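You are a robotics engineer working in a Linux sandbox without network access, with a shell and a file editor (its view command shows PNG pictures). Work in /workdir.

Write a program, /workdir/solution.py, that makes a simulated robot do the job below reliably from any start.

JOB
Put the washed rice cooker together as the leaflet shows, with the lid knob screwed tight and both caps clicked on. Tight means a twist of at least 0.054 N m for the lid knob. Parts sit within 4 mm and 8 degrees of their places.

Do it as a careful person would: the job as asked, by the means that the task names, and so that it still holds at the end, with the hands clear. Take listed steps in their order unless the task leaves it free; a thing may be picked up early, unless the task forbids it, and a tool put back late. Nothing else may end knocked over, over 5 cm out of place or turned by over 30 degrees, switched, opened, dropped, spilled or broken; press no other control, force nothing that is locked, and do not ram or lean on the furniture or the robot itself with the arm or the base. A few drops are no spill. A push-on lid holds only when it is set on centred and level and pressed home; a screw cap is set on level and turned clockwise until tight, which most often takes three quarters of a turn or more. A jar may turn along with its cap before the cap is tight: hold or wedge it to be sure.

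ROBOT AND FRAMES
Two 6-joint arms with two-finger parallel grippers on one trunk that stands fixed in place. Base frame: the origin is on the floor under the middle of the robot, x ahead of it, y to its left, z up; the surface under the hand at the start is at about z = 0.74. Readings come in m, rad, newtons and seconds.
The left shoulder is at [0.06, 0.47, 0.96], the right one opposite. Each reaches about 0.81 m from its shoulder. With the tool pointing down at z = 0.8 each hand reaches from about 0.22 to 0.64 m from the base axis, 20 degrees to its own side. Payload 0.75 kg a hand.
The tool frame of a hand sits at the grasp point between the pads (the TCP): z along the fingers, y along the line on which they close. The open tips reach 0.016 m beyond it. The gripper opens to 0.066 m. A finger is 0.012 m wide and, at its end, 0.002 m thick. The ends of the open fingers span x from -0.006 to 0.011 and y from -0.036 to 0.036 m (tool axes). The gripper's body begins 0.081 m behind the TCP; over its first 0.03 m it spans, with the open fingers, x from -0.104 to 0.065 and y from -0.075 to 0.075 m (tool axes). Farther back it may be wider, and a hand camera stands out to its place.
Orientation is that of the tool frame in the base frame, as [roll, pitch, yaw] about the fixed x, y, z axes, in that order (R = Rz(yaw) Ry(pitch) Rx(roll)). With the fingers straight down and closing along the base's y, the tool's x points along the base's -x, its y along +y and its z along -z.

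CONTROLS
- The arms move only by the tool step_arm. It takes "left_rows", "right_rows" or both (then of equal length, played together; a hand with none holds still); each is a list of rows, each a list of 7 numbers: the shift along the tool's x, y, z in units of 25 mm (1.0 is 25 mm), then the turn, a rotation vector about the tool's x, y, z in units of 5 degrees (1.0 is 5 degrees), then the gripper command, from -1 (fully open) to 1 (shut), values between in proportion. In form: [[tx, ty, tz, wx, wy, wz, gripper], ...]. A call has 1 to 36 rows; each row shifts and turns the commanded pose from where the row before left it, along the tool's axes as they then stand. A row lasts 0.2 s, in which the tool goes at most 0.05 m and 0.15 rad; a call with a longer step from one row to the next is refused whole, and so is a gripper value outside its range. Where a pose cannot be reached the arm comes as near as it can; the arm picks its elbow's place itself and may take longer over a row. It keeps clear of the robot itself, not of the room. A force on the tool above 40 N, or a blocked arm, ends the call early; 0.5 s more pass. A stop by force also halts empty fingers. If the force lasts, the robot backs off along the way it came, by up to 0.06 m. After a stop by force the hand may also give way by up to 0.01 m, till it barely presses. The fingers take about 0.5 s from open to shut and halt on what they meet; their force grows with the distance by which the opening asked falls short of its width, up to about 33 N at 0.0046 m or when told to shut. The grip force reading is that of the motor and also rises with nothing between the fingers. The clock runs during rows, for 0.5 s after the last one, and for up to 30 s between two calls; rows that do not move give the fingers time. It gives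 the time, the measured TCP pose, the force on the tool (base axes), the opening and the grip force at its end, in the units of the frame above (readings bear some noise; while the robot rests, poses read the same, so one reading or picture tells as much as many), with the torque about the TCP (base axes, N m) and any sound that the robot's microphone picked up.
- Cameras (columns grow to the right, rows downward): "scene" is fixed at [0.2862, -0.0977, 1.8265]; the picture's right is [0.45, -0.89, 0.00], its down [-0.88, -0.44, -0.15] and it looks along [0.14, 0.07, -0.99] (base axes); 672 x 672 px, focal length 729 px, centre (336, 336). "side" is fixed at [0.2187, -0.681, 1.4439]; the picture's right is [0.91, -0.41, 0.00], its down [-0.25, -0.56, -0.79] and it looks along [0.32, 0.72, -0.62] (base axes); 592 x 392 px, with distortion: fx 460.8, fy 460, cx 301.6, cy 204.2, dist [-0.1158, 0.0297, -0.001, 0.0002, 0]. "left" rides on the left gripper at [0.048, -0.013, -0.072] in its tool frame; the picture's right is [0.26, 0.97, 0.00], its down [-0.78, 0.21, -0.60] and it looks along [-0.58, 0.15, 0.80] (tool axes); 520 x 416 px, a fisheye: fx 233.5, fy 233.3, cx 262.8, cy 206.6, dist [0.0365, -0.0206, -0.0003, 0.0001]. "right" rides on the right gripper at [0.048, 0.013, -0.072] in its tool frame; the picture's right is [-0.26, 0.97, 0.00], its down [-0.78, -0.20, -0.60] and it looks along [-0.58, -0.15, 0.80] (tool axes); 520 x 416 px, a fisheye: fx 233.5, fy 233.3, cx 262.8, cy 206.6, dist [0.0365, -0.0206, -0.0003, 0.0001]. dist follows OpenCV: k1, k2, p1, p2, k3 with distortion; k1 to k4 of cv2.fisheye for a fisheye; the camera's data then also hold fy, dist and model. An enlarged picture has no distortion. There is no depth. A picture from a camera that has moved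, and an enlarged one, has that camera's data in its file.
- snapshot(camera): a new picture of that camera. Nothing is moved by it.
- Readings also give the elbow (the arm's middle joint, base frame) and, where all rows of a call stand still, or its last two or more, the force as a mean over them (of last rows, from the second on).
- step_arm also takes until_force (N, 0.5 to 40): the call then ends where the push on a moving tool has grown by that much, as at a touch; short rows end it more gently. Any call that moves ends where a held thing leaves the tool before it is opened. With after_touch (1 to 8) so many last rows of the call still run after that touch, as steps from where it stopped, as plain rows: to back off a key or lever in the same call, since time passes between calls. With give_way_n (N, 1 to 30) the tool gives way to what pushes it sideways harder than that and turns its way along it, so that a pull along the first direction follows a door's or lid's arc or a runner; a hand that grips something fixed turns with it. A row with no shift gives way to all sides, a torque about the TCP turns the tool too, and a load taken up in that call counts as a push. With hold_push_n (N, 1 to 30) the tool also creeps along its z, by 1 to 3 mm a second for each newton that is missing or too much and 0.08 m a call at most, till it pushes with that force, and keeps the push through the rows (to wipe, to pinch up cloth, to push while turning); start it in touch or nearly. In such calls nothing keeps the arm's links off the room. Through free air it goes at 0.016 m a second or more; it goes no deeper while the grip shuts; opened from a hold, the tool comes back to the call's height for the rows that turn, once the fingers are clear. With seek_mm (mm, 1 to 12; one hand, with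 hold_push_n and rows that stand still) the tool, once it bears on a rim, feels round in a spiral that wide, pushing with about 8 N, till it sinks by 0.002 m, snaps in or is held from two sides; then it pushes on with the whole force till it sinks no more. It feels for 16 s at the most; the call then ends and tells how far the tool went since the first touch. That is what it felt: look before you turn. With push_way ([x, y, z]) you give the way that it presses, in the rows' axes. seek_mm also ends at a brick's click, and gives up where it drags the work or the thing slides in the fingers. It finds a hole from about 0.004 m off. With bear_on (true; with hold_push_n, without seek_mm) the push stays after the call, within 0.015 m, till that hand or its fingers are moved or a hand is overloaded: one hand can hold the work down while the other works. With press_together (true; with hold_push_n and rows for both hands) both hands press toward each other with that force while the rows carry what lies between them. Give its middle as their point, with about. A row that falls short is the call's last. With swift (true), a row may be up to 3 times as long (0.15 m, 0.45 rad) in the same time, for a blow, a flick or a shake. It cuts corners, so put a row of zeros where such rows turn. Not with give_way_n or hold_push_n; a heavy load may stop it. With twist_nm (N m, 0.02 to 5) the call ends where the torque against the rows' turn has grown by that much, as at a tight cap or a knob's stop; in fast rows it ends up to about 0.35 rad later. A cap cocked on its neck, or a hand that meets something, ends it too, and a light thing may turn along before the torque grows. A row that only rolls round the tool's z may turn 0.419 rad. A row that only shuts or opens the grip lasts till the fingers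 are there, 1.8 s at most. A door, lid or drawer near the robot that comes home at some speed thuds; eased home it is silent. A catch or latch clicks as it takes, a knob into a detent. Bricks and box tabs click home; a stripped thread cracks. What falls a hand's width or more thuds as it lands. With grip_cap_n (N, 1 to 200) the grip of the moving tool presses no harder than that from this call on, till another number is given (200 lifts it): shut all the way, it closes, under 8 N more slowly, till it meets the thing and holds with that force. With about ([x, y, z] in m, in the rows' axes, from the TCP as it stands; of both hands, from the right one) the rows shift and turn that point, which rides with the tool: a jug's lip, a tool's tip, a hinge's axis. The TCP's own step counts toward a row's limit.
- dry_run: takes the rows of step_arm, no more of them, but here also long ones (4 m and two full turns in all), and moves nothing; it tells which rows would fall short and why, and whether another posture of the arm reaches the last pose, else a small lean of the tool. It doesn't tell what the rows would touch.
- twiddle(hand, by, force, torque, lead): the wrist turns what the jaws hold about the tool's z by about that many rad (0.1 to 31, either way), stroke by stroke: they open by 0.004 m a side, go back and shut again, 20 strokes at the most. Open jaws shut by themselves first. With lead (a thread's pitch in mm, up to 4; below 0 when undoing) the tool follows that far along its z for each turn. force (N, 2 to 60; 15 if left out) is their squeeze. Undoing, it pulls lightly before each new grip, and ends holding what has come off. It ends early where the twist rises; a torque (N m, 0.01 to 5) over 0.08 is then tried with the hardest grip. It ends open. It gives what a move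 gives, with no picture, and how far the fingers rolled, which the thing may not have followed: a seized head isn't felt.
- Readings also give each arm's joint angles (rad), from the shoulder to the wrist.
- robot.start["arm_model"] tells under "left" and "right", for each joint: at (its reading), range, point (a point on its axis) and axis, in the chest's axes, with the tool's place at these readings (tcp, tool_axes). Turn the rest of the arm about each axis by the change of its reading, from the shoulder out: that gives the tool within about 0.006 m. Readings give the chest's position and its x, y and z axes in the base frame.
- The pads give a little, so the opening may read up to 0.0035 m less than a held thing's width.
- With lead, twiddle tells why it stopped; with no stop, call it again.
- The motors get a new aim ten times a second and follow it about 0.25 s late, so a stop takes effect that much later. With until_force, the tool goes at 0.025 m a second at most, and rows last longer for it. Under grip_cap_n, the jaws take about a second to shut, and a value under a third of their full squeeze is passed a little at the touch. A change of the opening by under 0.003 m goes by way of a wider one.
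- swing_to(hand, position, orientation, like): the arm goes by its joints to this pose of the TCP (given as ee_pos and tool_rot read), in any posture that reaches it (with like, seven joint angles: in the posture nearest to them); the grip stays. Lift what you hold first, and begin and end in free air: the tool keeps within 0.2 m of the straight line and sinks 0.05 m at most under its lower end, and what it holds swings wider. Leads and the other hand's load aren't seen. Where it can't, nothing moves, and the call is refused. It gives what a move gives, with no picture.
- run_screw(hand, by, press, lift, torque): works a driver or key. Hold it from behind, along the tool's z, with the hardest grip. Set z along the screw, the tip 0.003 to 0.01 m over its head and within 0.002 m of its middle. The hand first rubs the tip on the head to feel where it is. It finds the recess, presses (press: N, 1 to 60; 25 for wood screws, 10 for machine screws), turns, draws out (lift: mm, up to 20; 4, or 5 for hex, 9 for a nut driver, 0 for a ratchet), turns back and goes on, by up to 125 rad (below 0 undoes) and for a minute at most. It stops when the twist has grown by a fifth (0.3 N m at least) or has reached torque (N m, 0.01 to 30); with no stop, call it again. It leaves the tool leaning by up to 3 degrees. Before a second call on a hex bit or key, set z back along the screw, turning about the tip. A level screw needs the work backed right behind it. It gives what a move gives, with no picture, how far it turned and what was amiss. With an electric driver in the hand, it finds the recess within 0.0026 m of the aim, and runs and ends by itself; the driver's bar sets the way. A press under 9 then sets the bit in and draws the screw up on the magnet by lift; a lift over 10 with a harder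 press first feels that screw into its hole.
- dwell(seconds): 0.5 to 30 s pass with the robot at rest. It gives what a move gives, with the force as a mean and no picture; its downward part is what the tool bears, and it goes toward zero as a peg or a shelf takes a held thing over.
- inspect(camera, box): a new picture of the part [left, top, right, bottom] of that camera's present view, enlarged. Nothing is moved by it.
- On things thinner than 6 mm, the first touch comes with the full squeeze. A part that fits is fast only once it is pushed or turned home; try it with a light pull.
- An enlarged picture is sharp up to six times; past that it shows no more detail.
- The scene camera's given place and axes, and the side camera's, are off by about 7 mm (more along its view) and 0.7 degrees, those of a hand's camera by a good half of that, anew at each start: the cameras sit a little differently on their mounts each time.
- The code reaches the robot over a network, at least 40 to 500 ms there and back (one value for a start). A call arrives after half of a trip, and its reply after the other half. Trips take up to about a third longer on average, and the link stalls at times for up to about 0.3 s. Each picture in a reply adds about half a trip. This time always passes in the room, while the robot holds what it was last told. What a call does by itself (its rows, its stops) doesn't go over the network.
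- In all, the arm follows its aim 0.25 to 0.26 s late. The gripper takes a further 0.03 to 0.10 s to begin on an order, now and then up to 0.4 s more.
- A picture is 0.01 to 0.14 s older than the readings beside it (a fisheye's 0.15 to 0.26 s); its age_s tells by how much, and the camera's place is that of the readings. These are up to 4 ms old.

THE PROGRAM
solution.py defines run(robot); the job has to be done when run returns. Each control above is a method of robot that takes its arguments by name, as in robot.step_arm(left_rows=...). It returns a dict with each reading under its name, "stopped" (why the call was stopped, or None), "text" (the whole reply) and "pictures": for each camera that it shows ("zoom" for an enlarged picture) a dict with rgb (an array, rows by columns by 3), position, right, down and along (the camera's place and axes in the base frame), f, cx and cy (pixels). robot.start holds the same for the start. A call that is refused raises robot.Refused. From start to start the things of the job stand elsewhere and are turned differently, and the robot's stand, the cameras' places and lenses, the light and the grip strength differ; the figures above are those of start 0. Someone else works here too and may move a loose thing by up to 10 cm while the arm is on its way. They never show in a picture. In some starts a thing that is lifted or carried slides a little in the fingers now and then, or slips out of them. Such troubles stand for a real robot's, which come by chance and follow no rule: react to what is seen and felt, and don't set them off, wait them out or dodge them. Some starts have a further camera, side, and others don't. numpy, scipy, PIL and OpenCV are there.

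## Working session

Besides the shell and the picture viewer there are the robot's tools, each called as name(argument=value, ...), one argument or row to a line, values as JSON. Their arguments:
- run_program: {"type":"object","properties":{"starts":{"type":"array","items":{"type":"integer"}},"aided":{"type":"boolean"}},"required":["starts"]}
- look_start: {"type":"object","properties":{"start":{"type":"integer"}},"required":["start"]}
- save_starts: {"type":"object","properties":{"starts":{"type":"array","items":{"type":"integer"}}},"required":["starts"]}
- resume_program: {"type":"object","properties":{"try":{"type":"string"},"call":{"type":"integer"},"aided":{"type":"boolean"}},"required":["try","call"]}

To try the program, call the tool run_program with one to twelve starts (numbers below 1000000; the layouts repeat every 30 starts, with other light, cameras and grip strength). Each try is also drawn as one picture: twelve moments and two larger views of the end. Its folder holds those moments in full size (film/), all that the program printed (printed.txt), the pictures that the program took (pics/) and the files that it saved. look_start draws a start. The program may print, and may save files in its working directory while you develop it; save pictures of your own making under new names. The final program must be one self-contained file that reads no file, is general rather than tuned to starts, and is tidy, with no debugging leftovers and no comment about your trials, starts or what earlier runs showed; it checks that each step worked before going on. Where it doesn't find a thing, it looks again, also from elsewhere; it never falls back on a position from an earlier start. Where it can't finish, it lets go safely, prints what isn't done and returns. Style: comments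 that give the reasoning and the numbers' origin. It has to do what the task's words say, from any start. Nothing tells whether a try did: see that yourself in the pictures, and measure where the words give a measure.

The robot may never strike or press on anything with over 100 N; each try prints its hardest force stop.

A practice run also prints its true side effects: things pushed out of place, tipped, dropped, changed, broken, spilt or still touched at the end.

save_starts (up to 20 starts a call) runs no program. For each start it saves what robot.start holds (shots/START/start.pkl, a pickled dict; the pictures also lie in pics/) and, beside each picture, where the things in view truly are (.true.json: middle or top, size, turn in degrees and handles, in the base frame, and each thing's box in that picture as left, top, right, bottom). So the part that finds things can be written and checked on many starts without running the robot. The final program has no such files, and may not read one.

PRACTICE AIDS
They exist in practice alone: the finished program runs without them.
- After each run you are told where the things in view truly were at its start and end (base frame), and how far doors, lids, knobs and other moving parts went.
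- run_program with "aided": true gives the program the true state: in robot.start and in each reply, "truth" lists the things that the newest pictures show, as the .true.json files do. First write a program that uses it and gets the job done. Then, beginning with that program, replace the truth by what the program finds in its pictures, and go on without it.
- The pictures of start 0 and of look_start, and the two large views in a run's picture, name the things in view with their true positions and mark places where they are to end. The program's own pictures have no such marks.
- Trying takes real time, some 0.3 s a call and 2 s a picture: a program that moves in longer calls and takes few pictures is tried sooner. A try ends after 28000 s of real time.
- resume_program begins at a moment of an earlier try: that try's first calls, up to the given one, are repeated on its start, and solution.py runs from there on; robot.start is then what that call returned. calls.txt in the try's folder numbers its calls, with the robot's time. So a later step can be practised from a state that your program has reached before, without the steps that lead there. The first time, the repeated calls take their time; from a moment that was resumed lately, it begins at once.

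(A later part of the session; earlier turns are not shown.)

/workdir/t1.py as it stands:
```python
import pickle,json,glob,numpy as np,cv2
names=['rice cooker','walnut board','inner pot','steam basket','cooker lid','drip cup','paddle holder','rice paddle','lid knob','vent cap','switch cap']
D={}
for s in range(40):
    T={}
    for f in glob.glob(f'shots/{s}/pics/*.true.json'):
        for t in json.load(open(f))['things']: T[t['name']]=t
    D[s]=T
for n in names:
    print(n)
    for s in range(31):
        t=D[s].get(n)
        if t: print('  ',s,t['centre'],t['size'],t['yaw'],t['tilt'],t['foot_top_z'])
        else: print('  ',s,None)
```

View /workdir/v/m0.png

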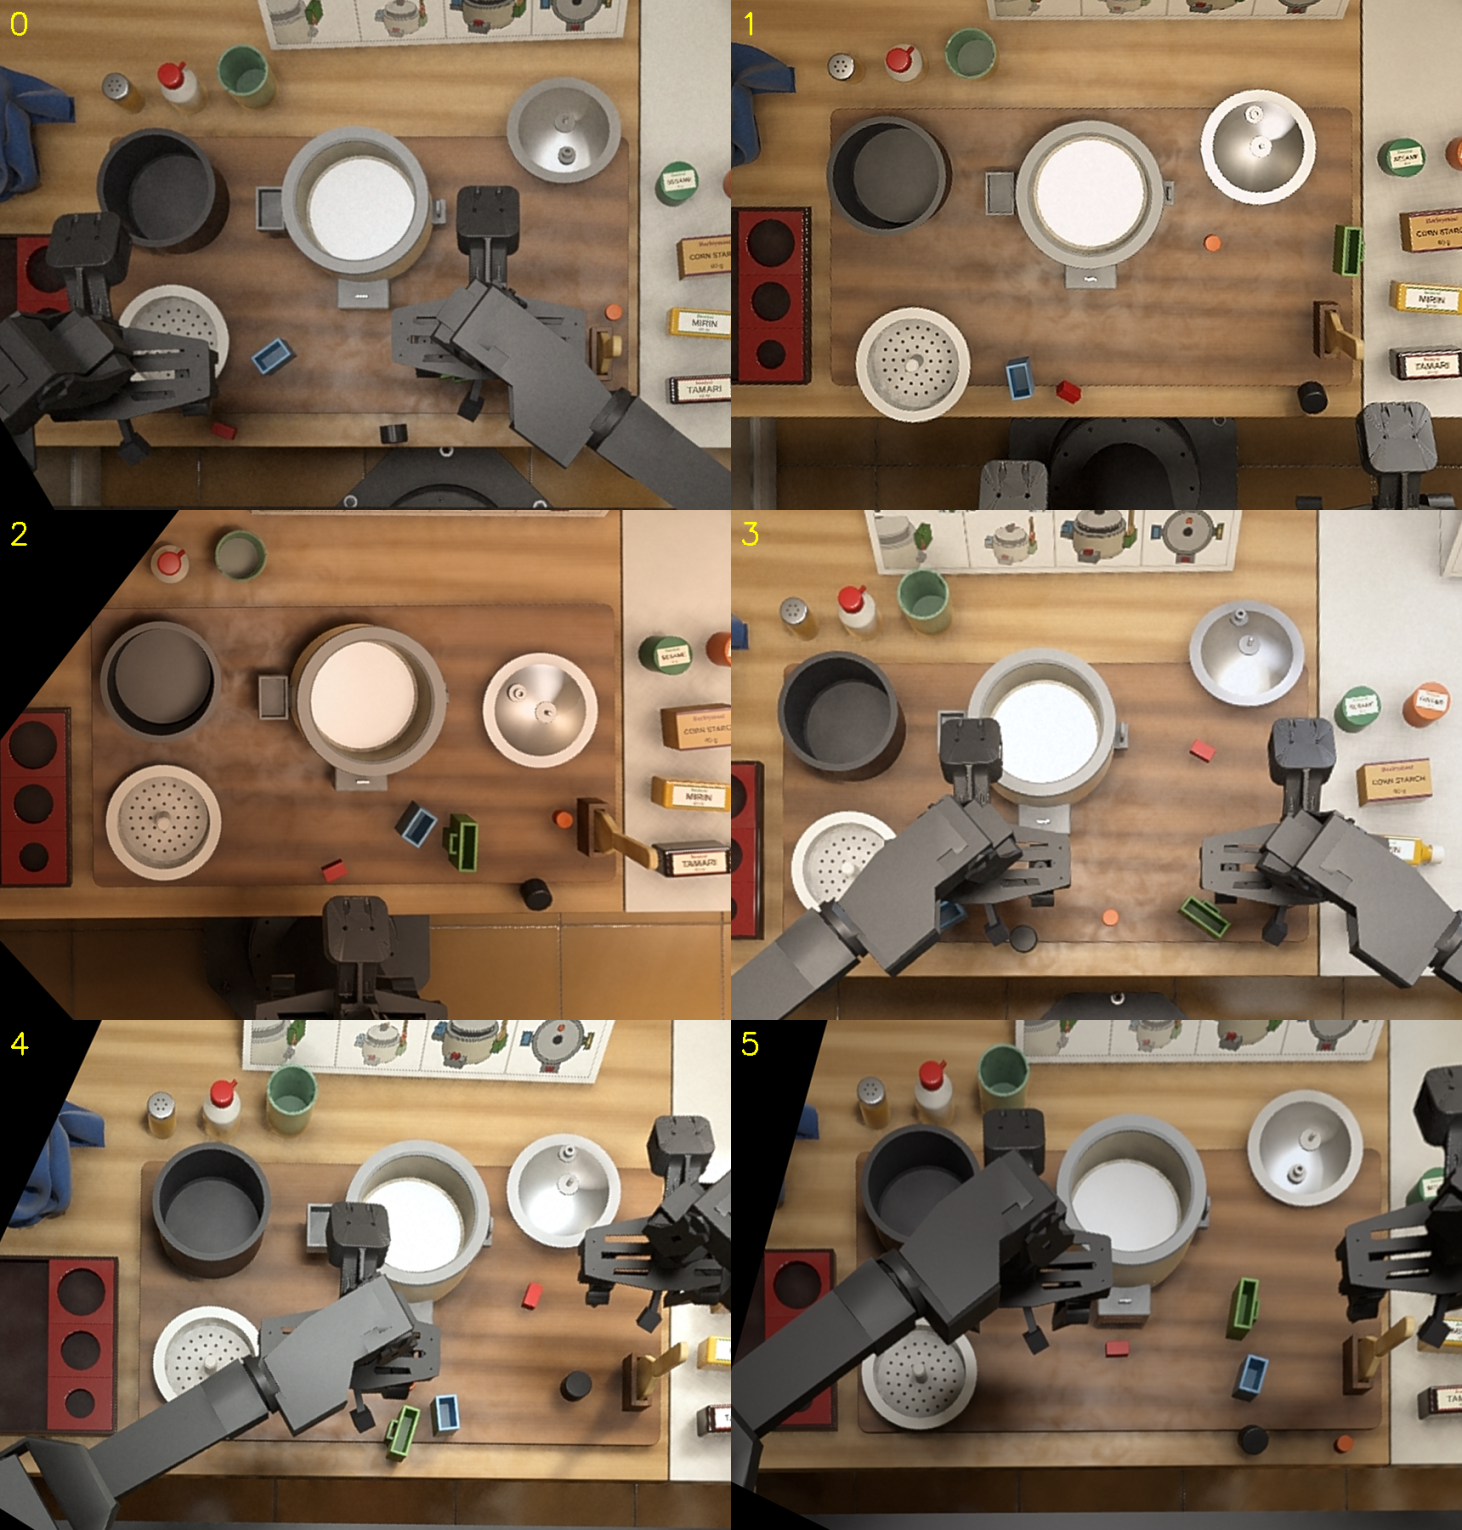

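View /workdir/v/m1.png

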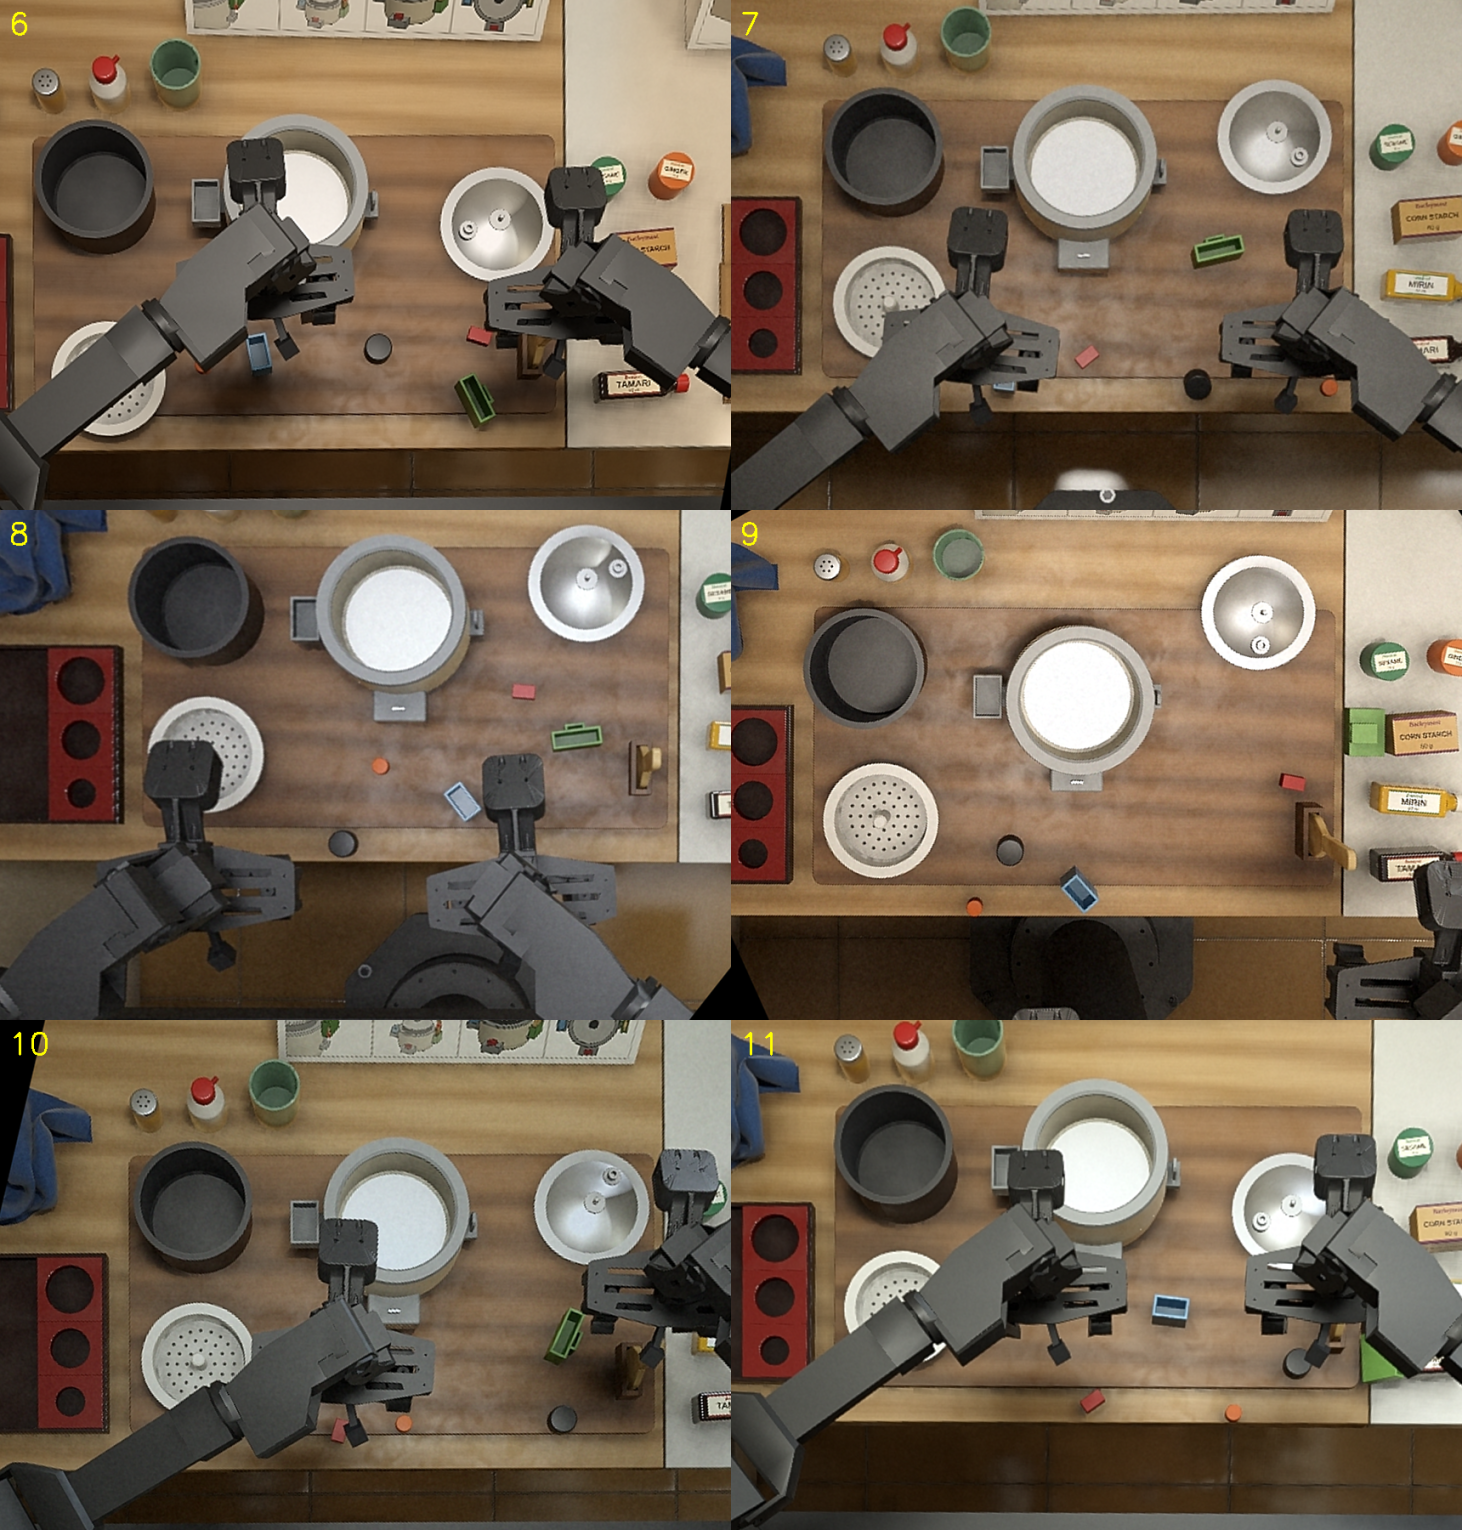

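```bash
cd /workdir; cat > solution.py <<'EOF'
import pickle,time,os,sys
import numpy as np
from scipy.spatial.transform import Rotation as Rot
def pose(r,h):
    T=np.eye(4);T[:3,:3]=Rot.from_euler('xyz',r[h+'_tool_rot']).as_matrix();T[:3,3]=r[h+'_ee_pos'];return T
def run(robot):
    print(os.getcwd(),os.listdir('.'),os.path.exists('/workdir/t1.py'),os.cpu_count(),sys.version)
    s=robot.start
    def go(**k):
        t=time.time();r=robot.step_arm(**k)
        print(round(time.time()-t,2),r['time'],r['left_ee_pos'],r['left_tool_rot'],r['left_joint angles'],r['left_contact_force'],r['left_width'],r['left_grasp_force'],list(r['pictures']),r['stopped'])
        return r
    r=go(left_rows=[[0,0,0,0,0,0,-1]])
    print(r['text'],r.keys())
    for i in range(3): r=go(left_rows=[[0,0,0,0,0,0,-1]])
    for i in range(4): r=go(left_rows=[[-0.04,0,0,0,0,0,-1]])
    for i in range(4): r=go(left_rows=[[0.04,0,0,0,0,0,-1]])
    for i in range(2): r=go(left_rows=[[-2,0,0,0,0,0,-1]]*2)
    for i in range(2): r=go(left_rows=[[0,0,0,0,0,0,-1]])
    for i in range(2): r=go(left_rows=[[2,0,0,0,0,0,-1]]*2)
    r=go(left_rows=[[0,0,0,0,0,0,1]])
    t=time.time();r=robot.snapshot(camera='left');print(time.time()-t,r['text'],r.keys())
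    t=time.time();r=robot.inspect(camera='left',box=[130,100,390,310]);print(time.time()-t,r['text'],{k:v for k,v in r['pictures']['zoom'].items() if k!='rgb'},r['pictures']['zoom']['rgb'].shape)
    t=time.time();r=robot.dry_run(left_rows=[[-16,0,0,0,0,0,1]]);print(time.time()-t,r)
    t=time.time();r=robot.dwell(seconds=0.5);print(time.time()-t,r)
    pickle.dump(1,open('test.pkl','wb'))
EOF
```

```text
(no output)
```

run_program(
  starts=[0],
)

```text
start 0: the program ran to its end; ended at 20 s after 23 calls; force stops 0; side effects: none; picture: runs/004_start0/film.png
truly, at the start (base frame, m): inner pot middle [0.536, 0.279, 0.789], turned -90.0 degrees; steam basket middle [0.369, 0.279, 0.768], turned -90.0 degrees; cooker lid middle [0.623, -0.178, 0.768], turned 93.0 degrees; drip cup middle [0.352, 0.161, 0.769], turned 36.0 degrees; paddle holder middle [0.337, -0.057, 0.771], turned 12.0 degrees; rice paddle middle [0.356, -0.222, 0.824], turned -90.0 degrees; lid knob middle [0.262, 0.022, 0.755], turned 96.0 degrees; vent cap middle [0.406, -0.237, 0.757], turned -154.0 degrees; switch cap middle [0.265, 0.226, 0.748], turned -109.0 degrees; rice cooker middle [0.501, 0.065, 0.802], turned -90.0 degrees; walnut board middle [0.451, 0.054, 0.761], turned -90.0 degrees; tamari flask middle [0.316, -0.355, 0.756], turned -87.0 degrees; mirin flask middle [0.391, -0.355, 0.756], turned -94.0 degrees; starch packet middle [0.471, -0.353, 0.758], turned -85.0 degrees; sesame tin middle [0.556, -0.31, 0.759], turned -82.0 degrees
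truly, at the end (base frame, m): inner pot middle [0.536, 0.279, 0.789], turned -90.0 degrees; steam basket middle [0.369, 0.279, 0.768], turned -90.0 degrees; cooker lid middle [0.623, -0.178, 0.768], turned 93.0 degrees; drip cup middle [0.352, 0.161, 0.769], turned 36.0 degrees; paddle holder middle [0.337, -0.057, 0.771], turned 12.0 degrees; rice paddle middle [0.356, -0.222, 0.824], turned -90.0 degrees; lid knob middle [0.262, 0.022, 0.755], turned 96.0 degrees; vent cap middle [0.406, -0.237, 0.757], turned -154.0 degrees; switch cap middle [0.265, 0.226, 0.748], turned -109.0 degrees; rice cooker middle [0.501, 0.065, 0.802], turned -90.0 degrees; walnut board middle [0.451, 0.054, 0.761], turned -90.0 degrees; tamari flask middle [0.316, -0.355, 0.756], turned -87.0 degrees; mirin flask middle [0.391, -0.355, 0.756], turned -94.0 degrees; starch packet middle [0.471, -0.353, 0.758], turned -85.0 degrees; sesame tin middle [0.556, -0.31, 0.759], turned -82.0 degrees
, 0.003, 1.686, 0.941] [3.0, -5.7, 2.7] 0.0 25.7 [] None
0.8509500026702881 taken dict_keys(['stopped', 'text', 'taken', 'pictures'])
0.9596371650695801 1.67 times; it has an f, cx and cy of its own {'position': array([0.2265, 0.1584, 1.1561]), 'right': array([-0.2521,  0.9674,  0.0235]), 'down': array([0.7873, 0.1909, 0.5863]), 'along': array([ 0.5627,  0.1663, -0.8097]), 'f': 390.5, 'cx': 266.9, 'cy': 263.5, 'age_s': 0.218} (520, 520, 3)
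0.2821953296661377 {'stopped': None, 'text': 'left hand would fall short: row 1 (row 1: the arm is stretched; short by 0.2 m and 0.0 rad; no clear posture reaches the last pose from here)', 'left hand would fall short': 'row 1 (row 1: the arm is stretched; short by 0.2 m and 0.0 rad; no clear posture reaches the last pose from here)', 'pictures': {}}
0.7262978553771973 {'stopped': None, 'text': 'time: 20.1\nleft_ee_pos: [0.2745, 0.1728, 1.0836]\nleft_tool_rot: [3.121, -0.017, 3.14]\nleft_contact_force: [4.2, -4.9, 1.7]\nleft_mean force: [3.87, -5.44, 2.24]\nleft_ft_torque: [0.05, 0.06, 0.02]\nleft_width: 0.0\nleft_grasp_force: 25.8\nleft_joint angles: [0.944, 0.045, 0.0, 1.436, 0.003, 1.686, 0.941]\nleft_elbow: [0.1032, 0.411, 1.2569]\nright_ee_pos: [0.3426, -0.0917, 1.0337]\nright_tool_rot: [-3.13, -0.007, -3.142]\nright_contact_force: [-0.7, -1.0, -0.3]\nright_mean force: [-0.67, -0.94, -0.34]\nright_ft_torque: [0.04, -0.01, 0.03]\nright_width: 0.066\nright_grasp_force: 0.2\nright_joint angles: [0.93, 0.417, 0.0, 1.077, 0.0, 1.662, 0.929]\nright_elbow: [0.1651, -0.3289, 1.21]\nchest position: [0.0, -0.0, 0.9601]\nchest axes: [[1.0, 0.0, 0.0], [0.0, 1.0, 0.0], [0.0, 0.0, 1.0]]', 'time': 20.1, 'left_ee_pos': [0.2745, 0.1728, 1.0836], 'left_tool_rot': [3.121, -0.017, 3.14], 'left_contact_force': [4.2, -4.9, 1.7], 'left_mean force': [3.87, -5.44, 2.24], 'left_ft_torque': [0.05, 0.06, 0.02], 'left_width': 0.0, 'left_grasp_force': 25.8, 'left_joint angles': [0.944, 0.045, 0.0, 1.436, 0.003, 1.686, 0.941], 'left_elbow': [0.1032, 0.411, 1.2569], 'right_ee_pos': [0.3426, -0.0917, 1.0337], 'right_tool_rot': [-3.13, -0.007, -3.142], 'right_contact_force': [-0.7, -1.0, -0.3], 'right_mean force': [-0.67, -0.94, -0.34], 'right_ft_torque': [0.04, -0.01, 0.03], 'right_width': 0.066, 'right_grasp_force':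 0.2, 'right_joint angles': [0.93, 0.417, 0.0, 1.077, 0.0, 1.662, 0.929], 'right_elbow': [0.1651, -0.3289, 1.21], 'chest position': [0.0, -0.0, 0.9601], 'chest axes': [[1.0, 0.0, 0.0], [0.0, 1.0, 0.0], [0.0, 0.0, 1.0]], 'pictures': {}}
```

```bash
cd /workdir; cat runs/002*/printed.txt | cut -c1-900; ls runs/002*/ runs/002*/pics
```

```text
cat: 'runs/002*/printed.txt': No such file or directory
ls: cannot access 'runs/002*/': No such file or directory
ls: cannot access 'runs/002*/pics': No such file or directory
```

```bash
cd /workdir; cat runs/004*/printed.txt | cut -c1-400 | head -50; ls runs/004*/ runs/004*/pics; python3 -c "
import cv2,scipy,numpy;print(cv2.__version__,scipy.__version__,numpy.__version__)"; pip list 2>/dev/null | head -50; which gcc g++ cc
```

```text
/workdir/runs/004_start0 ['.link', 'solution.py', 'printed.txt', 'pics'] True 2 3.13.15 (main, Aug  5 2026, 12:25:43) [GCC 15.3.0]
0.56 0.8 [0.3061, 0.1778, 1.0885] [3.135, -0.01, 3.14] [0.869, 0.091, 0.0, 1.363, 0.003, 1.7, 0.867] [-0.9, 0.7, -0.5] 0.066 0.1 [] None
time: 0.8
left_ee_pos: [0.3061, 0.1778, 1.0885]
left_tool_rot: [3.135, -0.01, 3.14]
left_contact_force: [-0.9, 0.7, -0.5]
left_mean force: [-0.87, 0.68, -0.93]
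left_ft_torque: [-0.03, -0.12, -0.02]
left_width: 0.066
left_grasp_force: 0.1
left_joint angles: [0.869, 0.091, 0.0, 1.363, 0.003, 1.7, 0.867]
left_elbow: [0.1159, 0.4041, 1.253]
right_ee_pos: [0.3421, -0.0921, 1.0331]
right_tool_rot: [-3.13, -0.007, -3.142]
right_contact_force: [-3.4, -3.3, -2.7]
right_mean force: [-2.67, -3.47, -2.19]
right_ft_torque: [0.14, -0.05, -0.02]
right_width: 0.066
right_grasp_force: 0.1
right_joint angles: [0.93, 0.415, 0.0, 1.082, 0.0, 1.66, 0.929]
right_elbow: [0.1651, -0.3291, 1.2109]
left joints allow a turn about the tool's z of: [3.84, -2.094]
chest position: [0.0, -0.0, 0.9601]
chest axes: [[1.0, 0.0, 0.0], [0.0, 1.0, 0.0], [0.0, 0.0, 1.0]] dict_keys(['stopped', 'text', 'time', 'left_ee_pos', 'left_tool_rot', 'left_contact_force', 'left_mean force', 'left_ft_torque', 'left_width', 'left_grasp_force', 'left_joint angles', 'left_elbow', 'right_ee_pos', 'right_tool_rot', 'right_contact_force', 'right_mean force', 'right_ft_torque', 'right_width', 'right_grasp_force', 'right
0.79 1.7 [0.3061, 0.1778, 1.0886] [3.135, -0.01, -3.141] [0.869, 0.091, 0.0, 1.363, 0.003, 1.7, 0.867] [-0.2, 0.6, -1.9] 0.066 0.0 [] None
0.39 2.5 [0.3061, 0.1778, 1.0886] [3.135, -0.01, -3.141] [0.869, 0.091, 0.0, 1.363, 0.003, 1.7, 0.867] [-1.1, 0.5, -1.1] 0.066 0.1 [] None
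0.4 3.4 [0.3062, 0.1779, 1.0886] [3.135, -0.01, -3.141] [0.869, 0.091, 0.0, 1.363, 0.003, 1.7, 0.867] [-1.2, 0.7, -1.2] 0.066 0.0 [] None
0.4 4.3 [0.3064, 0.1781, 1.0887] [3.135, -0.01, -3.141] [0.867, 0.091, 0.0, 1.363, 0.003, 1.702, 0.867] [-3.4, 3.6, -3.2] 0.066 0.1 [] None
0.39 5.1 [0.3067, 0.1783, 1.0888] [3.135, -0.01, -3.141] [0.866, 0.091, 0.0, 1.361, 0.005, 1.702, 0.867] [-2.3, 1.6, -0.7] 0.066 0.1 [] None
0.67 6.0 [0.3078, 0.1789, 1.089] [3.135, -0.01, -3.141] [0.864, 0.091, 0.0, 1.361, 0.005, 1.702, 0.864] [-4.1, 3.9, -4.6] 0.066 0.2 [] None
0.4 6.8 [0.3088, 0.1788, 1.0898] [3.138, -0.009, 3.141] [0.862, 0.093, 0.0, 1.358, 0.005, 1.702, 0.862] [-5.1, 5.6, -4.5] 0.066 0.0 [] None
0.57 7.7 [0.3089, 0.1787, 1.0899] [3.138, -0.009, 3.141] [0.862, 0.093, 0.0, 1.356, 0.005, 1.702, 0.862] [-0.8, 1.3, -0.5] 0.066 0.0 [] None
0.56 8.5 [0.3089, 0.1787, 1.0899] [3.138, -0.009, 3.141] [0.862, 0.093, 0.0, 1.356, 0.005, 1.702, 0.862] [-0.4, 1.2, -0.4] 0.066 0.0 [] None
0.45 9.4 [0.3088, 0.1787, 1.0898] [3.138, -0.009, 3.141] [0.862, 0.093, 0.0, 1.356, 0.005, 1.702, 0.862] [2.4, -1.9, 2.6] 0.066 0.0 [] None
0.5 10.2 [0.3081, 0.1781, 1.0895] [3.136, -0.009, 3.141] [0.864, 0.093, 0.0, 1.358, 0.005, 1.702, 0.864] [1.4, -1.3, -0.2] 0.066 0.1 [] None
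1.02 11.5 [0.4051, 0.1773, 1.0896] [3.138, -0.012, -3.14] [0.702, 0.367, 0.0, 0.967, 0.005, 1.82, 0.703] [-8.2, 5.9, -5.2] 0.066 0.1 [] None
0.84 12.9 [0.4722, 0.1751, 1.0862] [3.135, -0.016, -3.14] [0.62, 0.768, 0.0, 0.274, 0.003, 2.119, 0.621] [-5.7, 3.0, -2.2] 0.066 0.1 [] None
0.52 13.8 [0.4724, 0.1754, 1.0877] [3.138, -0.01, -3.14] [0.62, 0.764, 0.0, 0.272, 0.005, 2.115, 0.621] [-3.0, 2.5, -1.5] 0.066 0.1 [] None
0.42 14.7 [0.4725, 0.1754, 1.0877] [3.138, -0.01, -3.14] [0.62, 0.764, 0.0, 0.272, 0.005, 2.115, 0.621] [-3.4, 1.0, -0.6] 0.066 0.0 [] None
0.81 16.0 [0.3774, 0.1719, 1.0826] [3.129, -0.021, 3.142] [0.752, 0.297, 0.0, 1.098, 0.005, 1.772, 0.75] [6.4, -5.9, 3.7] 0.066 0.1 [] None
0.79 17.1 [0.277, 0.1725, 1.0844] [3.124, -0.017, -3.141] [0.939, 0.051, 0.0, 1.428, 0.005, 1.688, 0.939] [4.5, -6.3, 3.3] 0.066 0.2 [] None
0.68 18.4 [0.2747, 0.1727, 1.0836] [3.121, -0.017, 3.14] [0.944, 0.047, 0.0, 1.436, 0.003, 1.686, 0.941] [3.0, -5.7, 2.7] 0.0 25.7 [] None
0.8509500026702881 taken dict_keys(['stopped', 'text', 'taken', 'pictures'])
0.9596371650695801 1.67 times; it has an f, cx and cy of its own {'position': array([0.2265, 0.1584, 1.1561]), 'right': array([-0.2521,  0.9674,  0.0235]), 'down': array([0.7873, 0.1909, 0.5863]), 'along': array([ 0.5627,  0.1663, -0.8097]), 'f': 390.5, 'cx': 266.9, 'cy': 263.5, 'age_s': 0.218} (520, 520, 3)
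0.2821953296661377 {'stopped': None, 'text': 'left hand would fall short: row 1 (row 1: the arm is stretched; short by 0.2 m and 0.0 rad; no clear posture reaches the last pose from here)', 'left hand would fall short': 'row 1 (row 1: the arm is stretched; short by 0.2 m and 0.0 rad; no clear posture reaches the last pose from here)', 'pictures': {}}
0.7262978553771973 {'stopped': None, 'text': 'time: 20.1\nleft_ee_pos: [0.2745, 0.1728, 1.0836]\nleft_tool_rot: [3.121, -0.017, 3.14]\nleft_contact_force: [4.2, -4.9, 1.7]\nleft_mean force: [3.87, -5.44, 2.24]\nleft_ft_torque: [0.05, 0.06, 0.02]\nleft_width: 0.0\nleft_grasp_force: 25.8\nleft_joint angles: [0.944, 0.045, 0.0, 1.436, 0.003, 1.686, 0.941]\nleft_elbow: [0.1032, 0.411, 1.2569]\nright_e
runs/004_start0/:
calls.txt
film
film.png
pics
printed.txt
solution.py
test.pkl

runs/004_start0/pics:
000_left.json
000_left.png
000_right.json
000_right.png
000_scene.json
000_scene.png
000_side.json
000_side.png
023_left.json
023_left.png
024_zoom.json
024_zoom.png
4.12.0 1.16.1 2.3.5which: no gcc in (/usr/local/sbin:/usr/local/bin:/usr/sbin:/usr/bin:/sbin:/bin)
which: no g++ in (/usr/local/sbin:/usr/local/bin:/usr/sbin:/usr/bin:/sbin:/bin)
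which: no cc in (/usr/local/sbin:/usr/local/bin:/usr/sbin:/usr/bin:/sbin:/bin)
```

```bash
cd /workdir; mkdir -p dev; cat > dev/kin.py <<'EOF'
import numpy as np, pickle
from scipy.spatial.transform import Rotation as Rot
def Rx(a): c,s=np.cos(a),np.sin(a); return np.array([[1,0,0],[0,c,-s],[0,s,c]])
def Ry(a): c,s=np.cos(a),np.sin(a); return np.array([[c,0,s],[0,1,0],[-s,0,c]])
def Rz(a): c,s=np.cos(a),np.sin(a); return np.array([[c,-s,0],[s,c,0],[0,0,1]])
def TT(R=np.eye(3),p=(0,0,0)):
    T=np.eye(4);T[:3,:3]=R;T[:3,3]=p;return T
def inv(T): return TT(T[:3,:3].T,-T[:3,:3].T@T[:3,3])
def rv(R): return Rot.from_matrix(R).as_rotvec()
def ex(v): return Rot.from_rotvec(v).as_matrix()
SG={'left':-1,'right':1}
SH={'left':np.array([.06,.47,.96]),'right':np.array([.06,-.47,.96])}
L1=np.hypot(.3,.06);A1=np.arctan2(.06,.3);L2=.3;L3=.1997
LO=np.array([-3.054,-1.815,.035,-3.054,-1.83,-3.054]);HI=np.array([3.054,1.22,3.1,3.054,2.199,3.054])
def fk(h,q):
    s=SG[h];R=Rz(s*q[0])@Ry(q[1]);p=SH[h]+R@[.06,0,.3];R=R@Ry(q[2]);p=p+R@[0,0,L2]
    R=R@Rz(s*q[3])@Ry(q[4])@Rz(s*q[5]);return TT(R,p+R@[0,0,L3])
def ik(h,T):
    s=SG[h];w=T[:3,3]-L3*T[:3,2]-SH[h];d=np.linalg.norm(w)
    if d>L1+L2: return None
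    yaw=np.arctan2(w[1],w[0]);a=np.arctan2(np.hypot(w[0],w[1]),w[2])
    b=np.arccos((L1*L1+d*d-L2*L2)/(2*L1*d));e=np.arccos((d*d-L1*L1-L2*L2)/(2*L1*L2))
    q1=a-b-A1;q2=e+A1
    M=(Rz(yaw)@Ry(q1+q2)).T@T[:3,:3]
    q=np.array([s*yaw,q1,q2,s*np.arctan2(M[1,2],M[0,2]),np.arccos(np.clip(M[2,2],-1,1)),s*np.arctan2(M[2,1],-M[2,0])])
    return q if (q>LO).all() and (q<HI).all() else None
def pose(r,h): return TT(Rot.from_euler('xyz',r[h+'_tool_rot']).as_matrix(),r[h+'_ee_pos'])
def joints(r,h): return np.array(r[h+'_joint angles'])[[0,1,3,4,5,6]]
DOWN=np.diag([-1.,1,-1])
def tool(p,yaw=0,lean=0,side=0):
    "yaw deg: camera looks along this heading; lean deg: fingers point toward the heading"
    return TT(Rz(np.radians(yaw))@Rx(np.radians(side))@Ry(-np.radians(lean))@DOWN,p)
class Bot:
    def __init__(s,robot):
        s.r=robot;s.last=robot.start;s.g={'left':-1,'right':-1};s.log=[];s.n=0
    def pose(s,h): return pose(s.last,h)
    def rows(s,A,B,g,step=.04,turn=.12):
        w=rv(A[:3,:3].T@B[:3,:3]);d=B[:3,3]-A[:3,3]
        n=int(max(1,np.ceil(np.linalg.norm(d)/step),np.ceil(np.linalg.norm(w)/turn)))
        return [[*((A[:3,:3]@ex(w*i/n)).T@d/n/.025),*(w/n/np.radians(5)),g] for i in range(n)]
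    def step(s,h,rows,**k):
        for i in range(0,len(rows),36):
            s.n+=1;s.last=s.r.step_arm(**{h+'_rows':[[float(x) for x in r] for r in rows[i:i+36]]},**k)
            s.log.append(('step',h,rows[i:i+36],k,s.last))
            if s.last['stopped']: print('STOP',s.last['stopped']);break
        return s.last
    def move(s,h,T,fix=1,step=.04,**k):
        if ik(h,T) is None: print('unreachable',h,T[:3,3]);return False
        for i in range(1+fix):
            s.step(h,s.rows(s.pose(h),T,s.g[h],step)+[[0]*6+[s.g[h]]]*2,**k)
        return True
    def grip(s,h,g,**k):
        s.g[h]=g;s.step(h,[[0]*6+[g]]*3,**k)
    def snap(s,c,box=None,tag=''):
        s.n+=1
        r=s.r.snapshot(camera=c) if box is None else s.r.inspect(camera=c,box=[int(b) for b in box])
        p=dict(list(r['pictures'].values())[0]);s.log.append(('pic',c,box,p,s.last,r.get('truth'),tag,s.n));return p
    def save(s): pickle.dump((s.r.start,s.log),open('log.pkl','wb'))
def project(p,P):
    X=(np.asarray(P,float)-p['position'])@np.array([p['right'],p['down'],p['along']]).T
    if p.get('model')=='fisheye':
        r=np.hypot(X[...,0],X[...,1]);t=np.arctan2(r,X[...,2]);k=p['dist']
        td=t*(1+k[0]*t**2+k[1]*t**4+k[2]*t**6+k[3]*t**8);x=X[...,0]*td/r;y=X[...,1]*td/r
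    else:
        x=X[...,0]/X[...,2];y=X[...,1]/X[...,2]
        if 'dist' in p:
            k=p['dist'];r2=x*x+y*y;f=1+k[0]*r2+k[1]*r2*r2
            x,y=x*f+2*k[2]*x*y+k[3]*(r2+2*x*x),y*f+k[2]*(r2+2*y*y)+2*k[3]*x*y
    return np.stack([p['f']*x+p['cx'],p.get('fy',p['f'])*y+p['cy']],-1)
EOF
cat > solution.py <<'EOF'
import sys;sys.path.insert(0,'/workdir/dev')
from kin import *
def run(robot):
    b=Bot(robot)
    for h in SG: print(np.round(inv(fk(h,joints(robot.start,h)))@pose(robot.start,h),4))
    b.move('right',tool([.25,-.3,1.05],45))
    c=np.array([.516,.05,.8])
    P=[([.33,.2,1.0],-40,0,0),([.40,.14,.98],-40,0,0),([.40,.14,.98],-40,20,0),([.42,.12,.96],-40,40,0),([.38,.05,.95],0,10,0),([.38,.05,.95],0,10,-20),
       ([.45,.2,.96],-90,0,0),([.45,.2,.96],-90,25,0),([.45,.2,.98],-130,0,0),([.33,.12,.95],-20,0,0),([.33,.12,.95],30,0,0),([.33,.12,.95],-20,0,0),([.33,.12,.90],-20,0,0),([.33,.12,.95],-20,0,0),([.33,.12,1.0],-20,0,0),([.33,.12,.95],-20,0,0),([.30,.12,.95],-20,0,0),([.33,.12,.95],-20,0,0),([.36,.12,.95],-20,0,0),([.33,.12,.95],-20,0,0),([.33,.15,.95],-20,0,0),([.33,.12,.95],-20,0,0),([.33,.09,.95],-20,0,0),([.33,.12,.95],-20,0,0),([.5,.06,.95],-43,35,0)]
    for p in P:
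        if b.move('left',tool(*p)):
            b.snap('left');print(p,np.round((b.pose('left')-tool(*p))[:3,3]*1000,1),np.round(np.degrees(rv(tool(*p)[:3,:3].T@b.pose('left')[:3,:3])),2))
    print(b.log[-1][5][:2])
    b.save()
EOF
```

```text
(no output)
```

run_program(
  starts=[0],
  aided=true,
)

```text
start 0: the program ran to its end; ended at 89 s after 77 calls; force stops 0; side effects: none; picture: runs/005_start0/film.png
truly, at the start (base frame, m): inner pot middle [0.536, 0.279, 0.789], turned -90.0 degrees; steam basket middle [0.369, 0.279, 0.768], turned -90.0 degrees; cooker lid middle [0.623, -0.178, 0.768], turned 93.0 degrees; drip cup middle [0.352, 0.161, 0.769], turned 36.0 degrees; paddle holder middle [0.337, -0.057, 0.771], turned 12.0 degrees; rice paddle middle [0.356, -0.222, 0.824], turned -90.0 degrees; lid knob middle [0.262, 0.022, 0.755], turned 96.0 degrees; vent cap middle [0.406, -0.237, 0.757], turned -154.0 degrees; switch cap middle [0.265, 0.226, 0.748], turned -109.0 degrees; rice cooker middle [0.501, 0.065, 0.802], turned -90.0 degrees; walnut board middle [0.451, 0.054, 0.761], turned -90.0 degrees; tamari flask middle [0.316, -0.355, 0.756], turned -87.0 degrees; mirin flask middle [0.391, -0.355, 0.756], turned -94.0 degrees; starch packet middle [0.471, -0.353, 0.758], turned -85.0 degrees; sesame tin middle [0.556, -0.31, 0.759], turned -82.0 degrees
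truly, at the end (base frame, m): inner pot middle [0.536, 0.279, 0.789], turned -90.0 degrees; steam basket middle [0.369, 0.279, 0.768], turned -90.0 degrees; cooker lid middle [0.623, -0.178, 0.768], turned 93.0 degrees; drip cup middle [0.352, 0.161, 0.769], turned 36.0 degrees; paddle holder middle [0.337, -0.057, 0.771], turned 12.0 degrees; rice paddle middle [0.356, -0.222, 0.824], turned -90.0 degrees; lid knob middle [0.262, 0.022, 0.755], turned 96.0 degrees; vent cap middle [0.406, -0.237, 0.757], turned -154.0 degrees; switch cap middle [0.265, 0.226, 0.748], turned -109.0 degrees; rice cooker middle [0.501, 0.065, 0.802], turned -90.0 degrees; walnut board middle [0.451, 0.054, 0.761], turned -90.0 degrees; green teacup middle [0.674, 0.189, 0.773], turned -90.0 degrees; tamari flask middle [0.316, -0.355, 0.756], turned -87.0 degrees; white cruet middle [0.666, 0.269, 0.778], turned -50.0 degrees; mirin flask middle [0.391, -0.355, 0.756], turned -94.0 degrees; rice cooker leaflet middle [0.824, -0.036, 0.873], turned -88.0 degrees
truly, parts that move: brown carton left bottom flap turns from 90 (shut) to 0 (open) degrees: 0 at the start, 0 to 0 on the way, 0 at the end; brown carton front bottom flap turns from 90 (shut) to 0 (open) degrees: 0 at the start, 0 to 0 on the way, 0 at the end
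[[ 1.0e+00  2.8e-03 -5.0e-04  3.0e-04]
 [-2.8e-03  1.0e+00  4.0e-04  3.0e-04]
 [ 5.0e-04 -4.0e-04  1.0e+00  1.0e-04]
 [ 0.0e+00  0.0e+00  0.0e+00  1.0e+00]]
[[ 1.0e+00 -1.4e-03 -1.0e-03  1.0e-04]
 [ 1.4e-03  1.0e+00  2.0e-04 -5.0e-04]
 [ 1.0e-03 -2.0e-04  1.0e+00 -2.0e-04]
 [ 0.0e+00  0.0e+00  0.0e+00  1.0e+00]]
([0.33, 0.2, 1.0], -40, 0, 0) [0.8 0.8 0.1] [-0.02 -0.23  0.31]
([0.4, 0.14, 0.98], -40, 0, 0) [-0.1  0.4 -1.3] [0.02 0.23 0.03]
([0.4, 0.14, 0.98], -40, 20, 0) [ 0.7  0.  -0.9] [-0.02 -0.11  0.02]
([0.42, 0.12, 0.96], -40, 40, 0) [-1.4 -1.1  0.6] [-0.08 -0.22  0.15]
([0.38, 0.05, 0.95], 0, 10, 0) [-0.2 -1.   0. ] [ 0.03 -0.03 -0.37]
([0.38, 0.05, 0.95], 0, 10, -20) [ 0.6 -0.9 -0.4] [0.17 0.21 0.08]
([0.45, 0.2, 0.96], -90, 0, 0) [1.5 1.5 0.5] [ 0.09 -0.   -0.13]
([0.45, 0.2, 0.96], -90, 25, 0) [ 1.5 -1.5 -1.1] [-0.09  0.19  0.25]
([0.45, 0.2, 0.98], -130, 0, 0) [0.6 0.7 0.3] [ 0.09 -0.11  0.21]
([0.33, 0.12, 0.95], -20, 0, 0) [-0.1  0.5 -0.6] [-0.21 -0.    0.09]
([0.33, 0.12, 0.95], 30, 0, 0) [-1.5  0.3  1. ] [0.02 0.   0.11]
([0.33, 0.12, 0.95], -20, 0, 0) [-0.1  0.3  2.2] [ 0.21 -0.23 -0.08]
([0.33, 0.12, 0.9], -20, 0, 0) [0.4 0.7 0.4] [ 0.03 -0.23 -0.03]
([0.33, 0.12, 0.95], -20, 0, 0) [-1.5  0.7 -0.1] [-0.09 -0.    0.09]
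([0.33, 0.12, 1.0], -20, 0, 0) [-0.5 -1.1  0.8] [-0.03 -0.11 -0.03]
([0.33, 0.12, 0.95], -20, 0, 0) [-0.7  1.3  2. ] [0.61 0.12 0.09]
([0.3, 0.12, 0.95], -20, 0, 0) [-1.2 -0.3 -0.4] [-0.21 -0.11  0.09]
([0.33, 0.12, 0.95], -20, 0, 0) [-0.8 -1.2  0.4] [0.21 0.   0.03]
([0.36, 0.12, 0.95], -20, 0, 0) [ 0.8 -0.4  0.6] [-0.09 -0.    0.03]
([0.33, 0.12, 0.95], -20, 0, 0) [-1.1 -0.7  0.1] [0.03 0.   0.14]
([0.33, 0.15, 0.95], -20, 0, 0) [ 0.4 -0.1 -0.6] [ 0.09 -0.   -0.03]
([0.33, 0.12, 0.95], -20, 0, 0) [-0.4 -0.4 -0.1] [ 0.03 -0.11  0.09]
([0.33, 0.09, 0.95], -20, 0, 0) [-0.2  0.4 -0.1] [-0.49  0.12 -0.43]
([0.33, 0.12, 0.95], -20, 0, 0) [ 0.3 -0.1 -0.3] [0.09 0.   0.2 ]
([0.5, 0.06, 0.95], -43, 35, 0) [1.3 0.  0.5] [ 0.16 -0.12 -0.23]
[{'name': 'inner pot', 'centre': [0.536, 0.279, 0.789], 'size': [0.132, 0.132, 0.078], 'yaw': -90.0, 'tilt': 0, 'foot_top_z': [0.75, 0.828]}, {'name': 'steam basket', 'centre': [0.369, 0.279, 0.768], 'size': [0.132, 0.132, 0.036], 'yaw': -90.0, 'tilt': 0, 'foot_top_z': [0.75, 0.786]}]
```

```bash
cd /workdir; ls runs/005_start0/pics | head -12; cat > dev/mont.py <<'EOF'
import sys,cv2,numpy as np
def mont(ims,out,cols=3,w=None,labels=None):
    ims=[cv2.imread(i) if isinstance(i,str) else i for i in ims]
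    if w: ims=[cv2.resize(i,(w,int(i.shape[0]*w/i.shape[1])),interpolation=cv2.INTER_AREA) for i in ims]
    H=max(i.shape[0] for i in ims);W=max(i.shape[1] for i in ims)
    rows=(len(ims)+cols-1)//cols;M=np.zeros((rows*H,cols*W,3),np.uint8)
    for k,i in enumerate(ims):
        M[k//cols*H:k//cols*H+i.shape[0],k%cols*W:k%cols*W+i.shape[1]]=i
        if labels: cv2.putText(M,str(labels[k]),(k%cols*W+4,k//cols*H+16),0,.5,(0,255,255),1)
    cv2.imwrite(out,M)
if __name__=='__main__':
    f=sys.argv[4:];mont(f,sys.argv[1],int(sys.argv[2]),int(sys.argv[3]) or None,[x.split('/')[-1][:-4] for x in f])
EOF
f=($(ls runs/005_start0/pics/*left.png)); python3 dev/mont.py v/a.png 3 0 ${f[2]} ${f[3]} ${f[4]} ${f[7]} ${f[13]} ${f[25]}
```

```text
000_left.json
000_left.png
000_right.json
000_right.png
000_scene.json
000_scene.png
000_side.json
000_side.png
006_left.json
006_left.png
009_left.json
009_left.png
```

View /workdir/v/a.png

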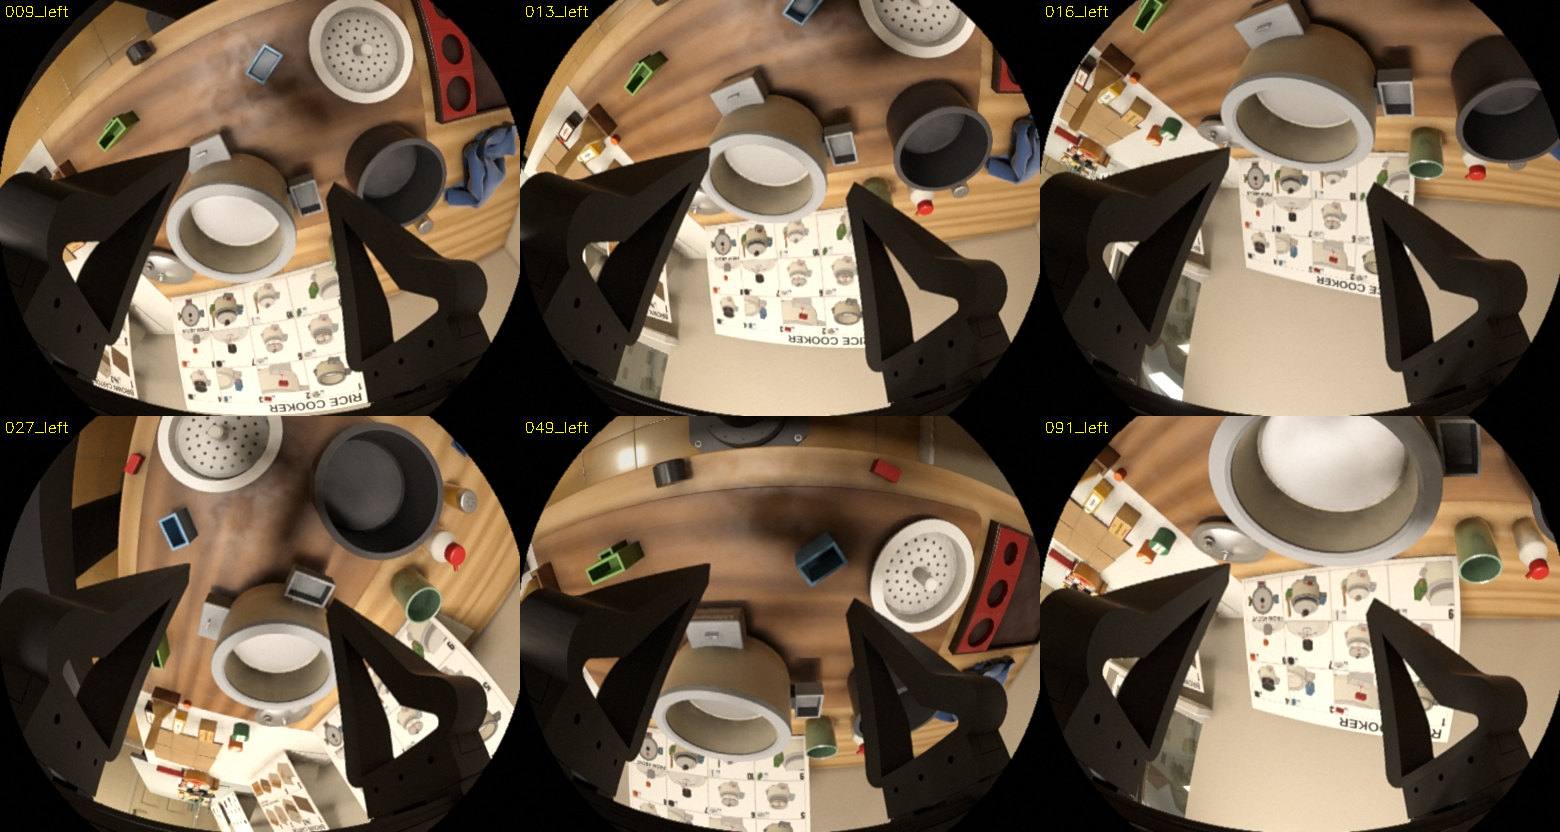

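```bash
cd /workdir; cat >> dev/kin.py <<'EOF'
CAM={'left':np.array([.048,-.013,-.072]),'right':np.array([.048,.013,-.072])}
def campic(b,c):
    p=dict(b.r.start['pictures'][c])
    if c in SG:
        D=b.pose(c)@inv(pose(b.r.start,c))
        p['position']=D[:3,:3]@p['position']+D[:3,3]
        for k in ('right','down','along'): p[k]=D[:3,:3]@p[k]
    return p
def zoom(b,c,P,rad,tag=''):
    p=campic(b,c);uv=project(p,P);d=np.linalg.norm(np.array(P)-p['position']);h=p['f']*rad/d
    H,W=p['rgb'].shape[:2]
    box=[max(0,uv[0]-h),max(0,uv[1]-h),min(W,uv[0]+h),min(H,uv[1]+h)]
    try: return b.snap(c,box,tag)
    except Exception as e: print('zoomfail',tag,box,e)
EOF
cat > solution.py <<'EOF'
import sys;sys.path.insert(0,'/workdir/dev')
from kin import *
def run(robot):
    b=Bot(robot)
    T={t['name']:np.array(t['centre']) for t in robot.start['truth']}
    b.move('right',tool([.2,-.35,1.05],45),0);b.move('left',tool([.2,.35,1.05],-45),0)
    c=T['rice cooker']+[.015,-.015,0];T['blade']=c+[-.1,0,-.01];T['tray']=c+[0,.105,.02];T['tongue']=c+[0,-.09,0]
    rad={'inner pot':.09,'steam basket':.085,'cooker lid':.085,'drip cup':.04,'paddle holder':.05,'rice paddle':.1,'lid knob':.035,'vent cap':.025,'switch cap':.03,'rice cooker':.14,'blade':.045,'tray':.045,'tongue':.04}
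    for n in rad:
        for c in ('scene','side'): zoom(b,c,T[n],max(rad[n],.07),n)
    V={'left':[('switch cap',0,0,.04),('switch cap',-120,0,.04),('switch cap',80,0,.04),('lid knob',-60,0,.04),('lid knob',-150,0,.04),('lid knob',40,0,.04),('drip cup',-30,0,.05),('drip cup',-100,15,.05),('steam basket',-20,0,.08),('steam basket',-20,30,.05),('inner pot',-20,0,.1),('inner pot',-10,30,.08),('blade',0,0,.1),('blade',-20,20,.05),('tray',-90,0,.08),('tray',-20,15,.08)],
       'right':[('paddle holder',10,0,.05),('paddle holder',170,0,.05),('paddle holder',80,20,.04),('tongue',90,0,.1),('tongue',60,25,.07),('cooker lid',40,20,.07),('cooker lid',30,35,.04),('rice paddle',0,0,.12),('rice paddle',90,0,.12),('vent cap',0,0,.18)]}
    for h in V:
        for n,yaw,lean,dz in V[h]:
            back=.03 if n in('blade','tray','tongue') else .0
            if n=='rice paddle': back=.08
            if n in('steam basket','inner pot','cooker lid'): back=.04
            P=T[n]+[0,0,dz]-Rz(np.radians(yaw))@[back,0,0];hi=P.copy();hi[2]=max(.95,P[2])
            if ik(h,tool(P,yaw,lean)) is None or ik(h,tool(hi,yaw,lean)) is None: print('no',n,yaw,lean);continue
            b.move(h,tool(hi,yaw,lean),0);b.move(h,tool(P,yaw,lean),0)
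            b.snap(h,tag=n);zoom(b,h,T[n],rad[n],n);b.move(h,tool(hi,yaw,lean),0)
        b.move(h,tool([.2,-.35*SG[h],1.05],45*SG[h]),0)
    b.save()
EOF
```

```text
(no output)
```

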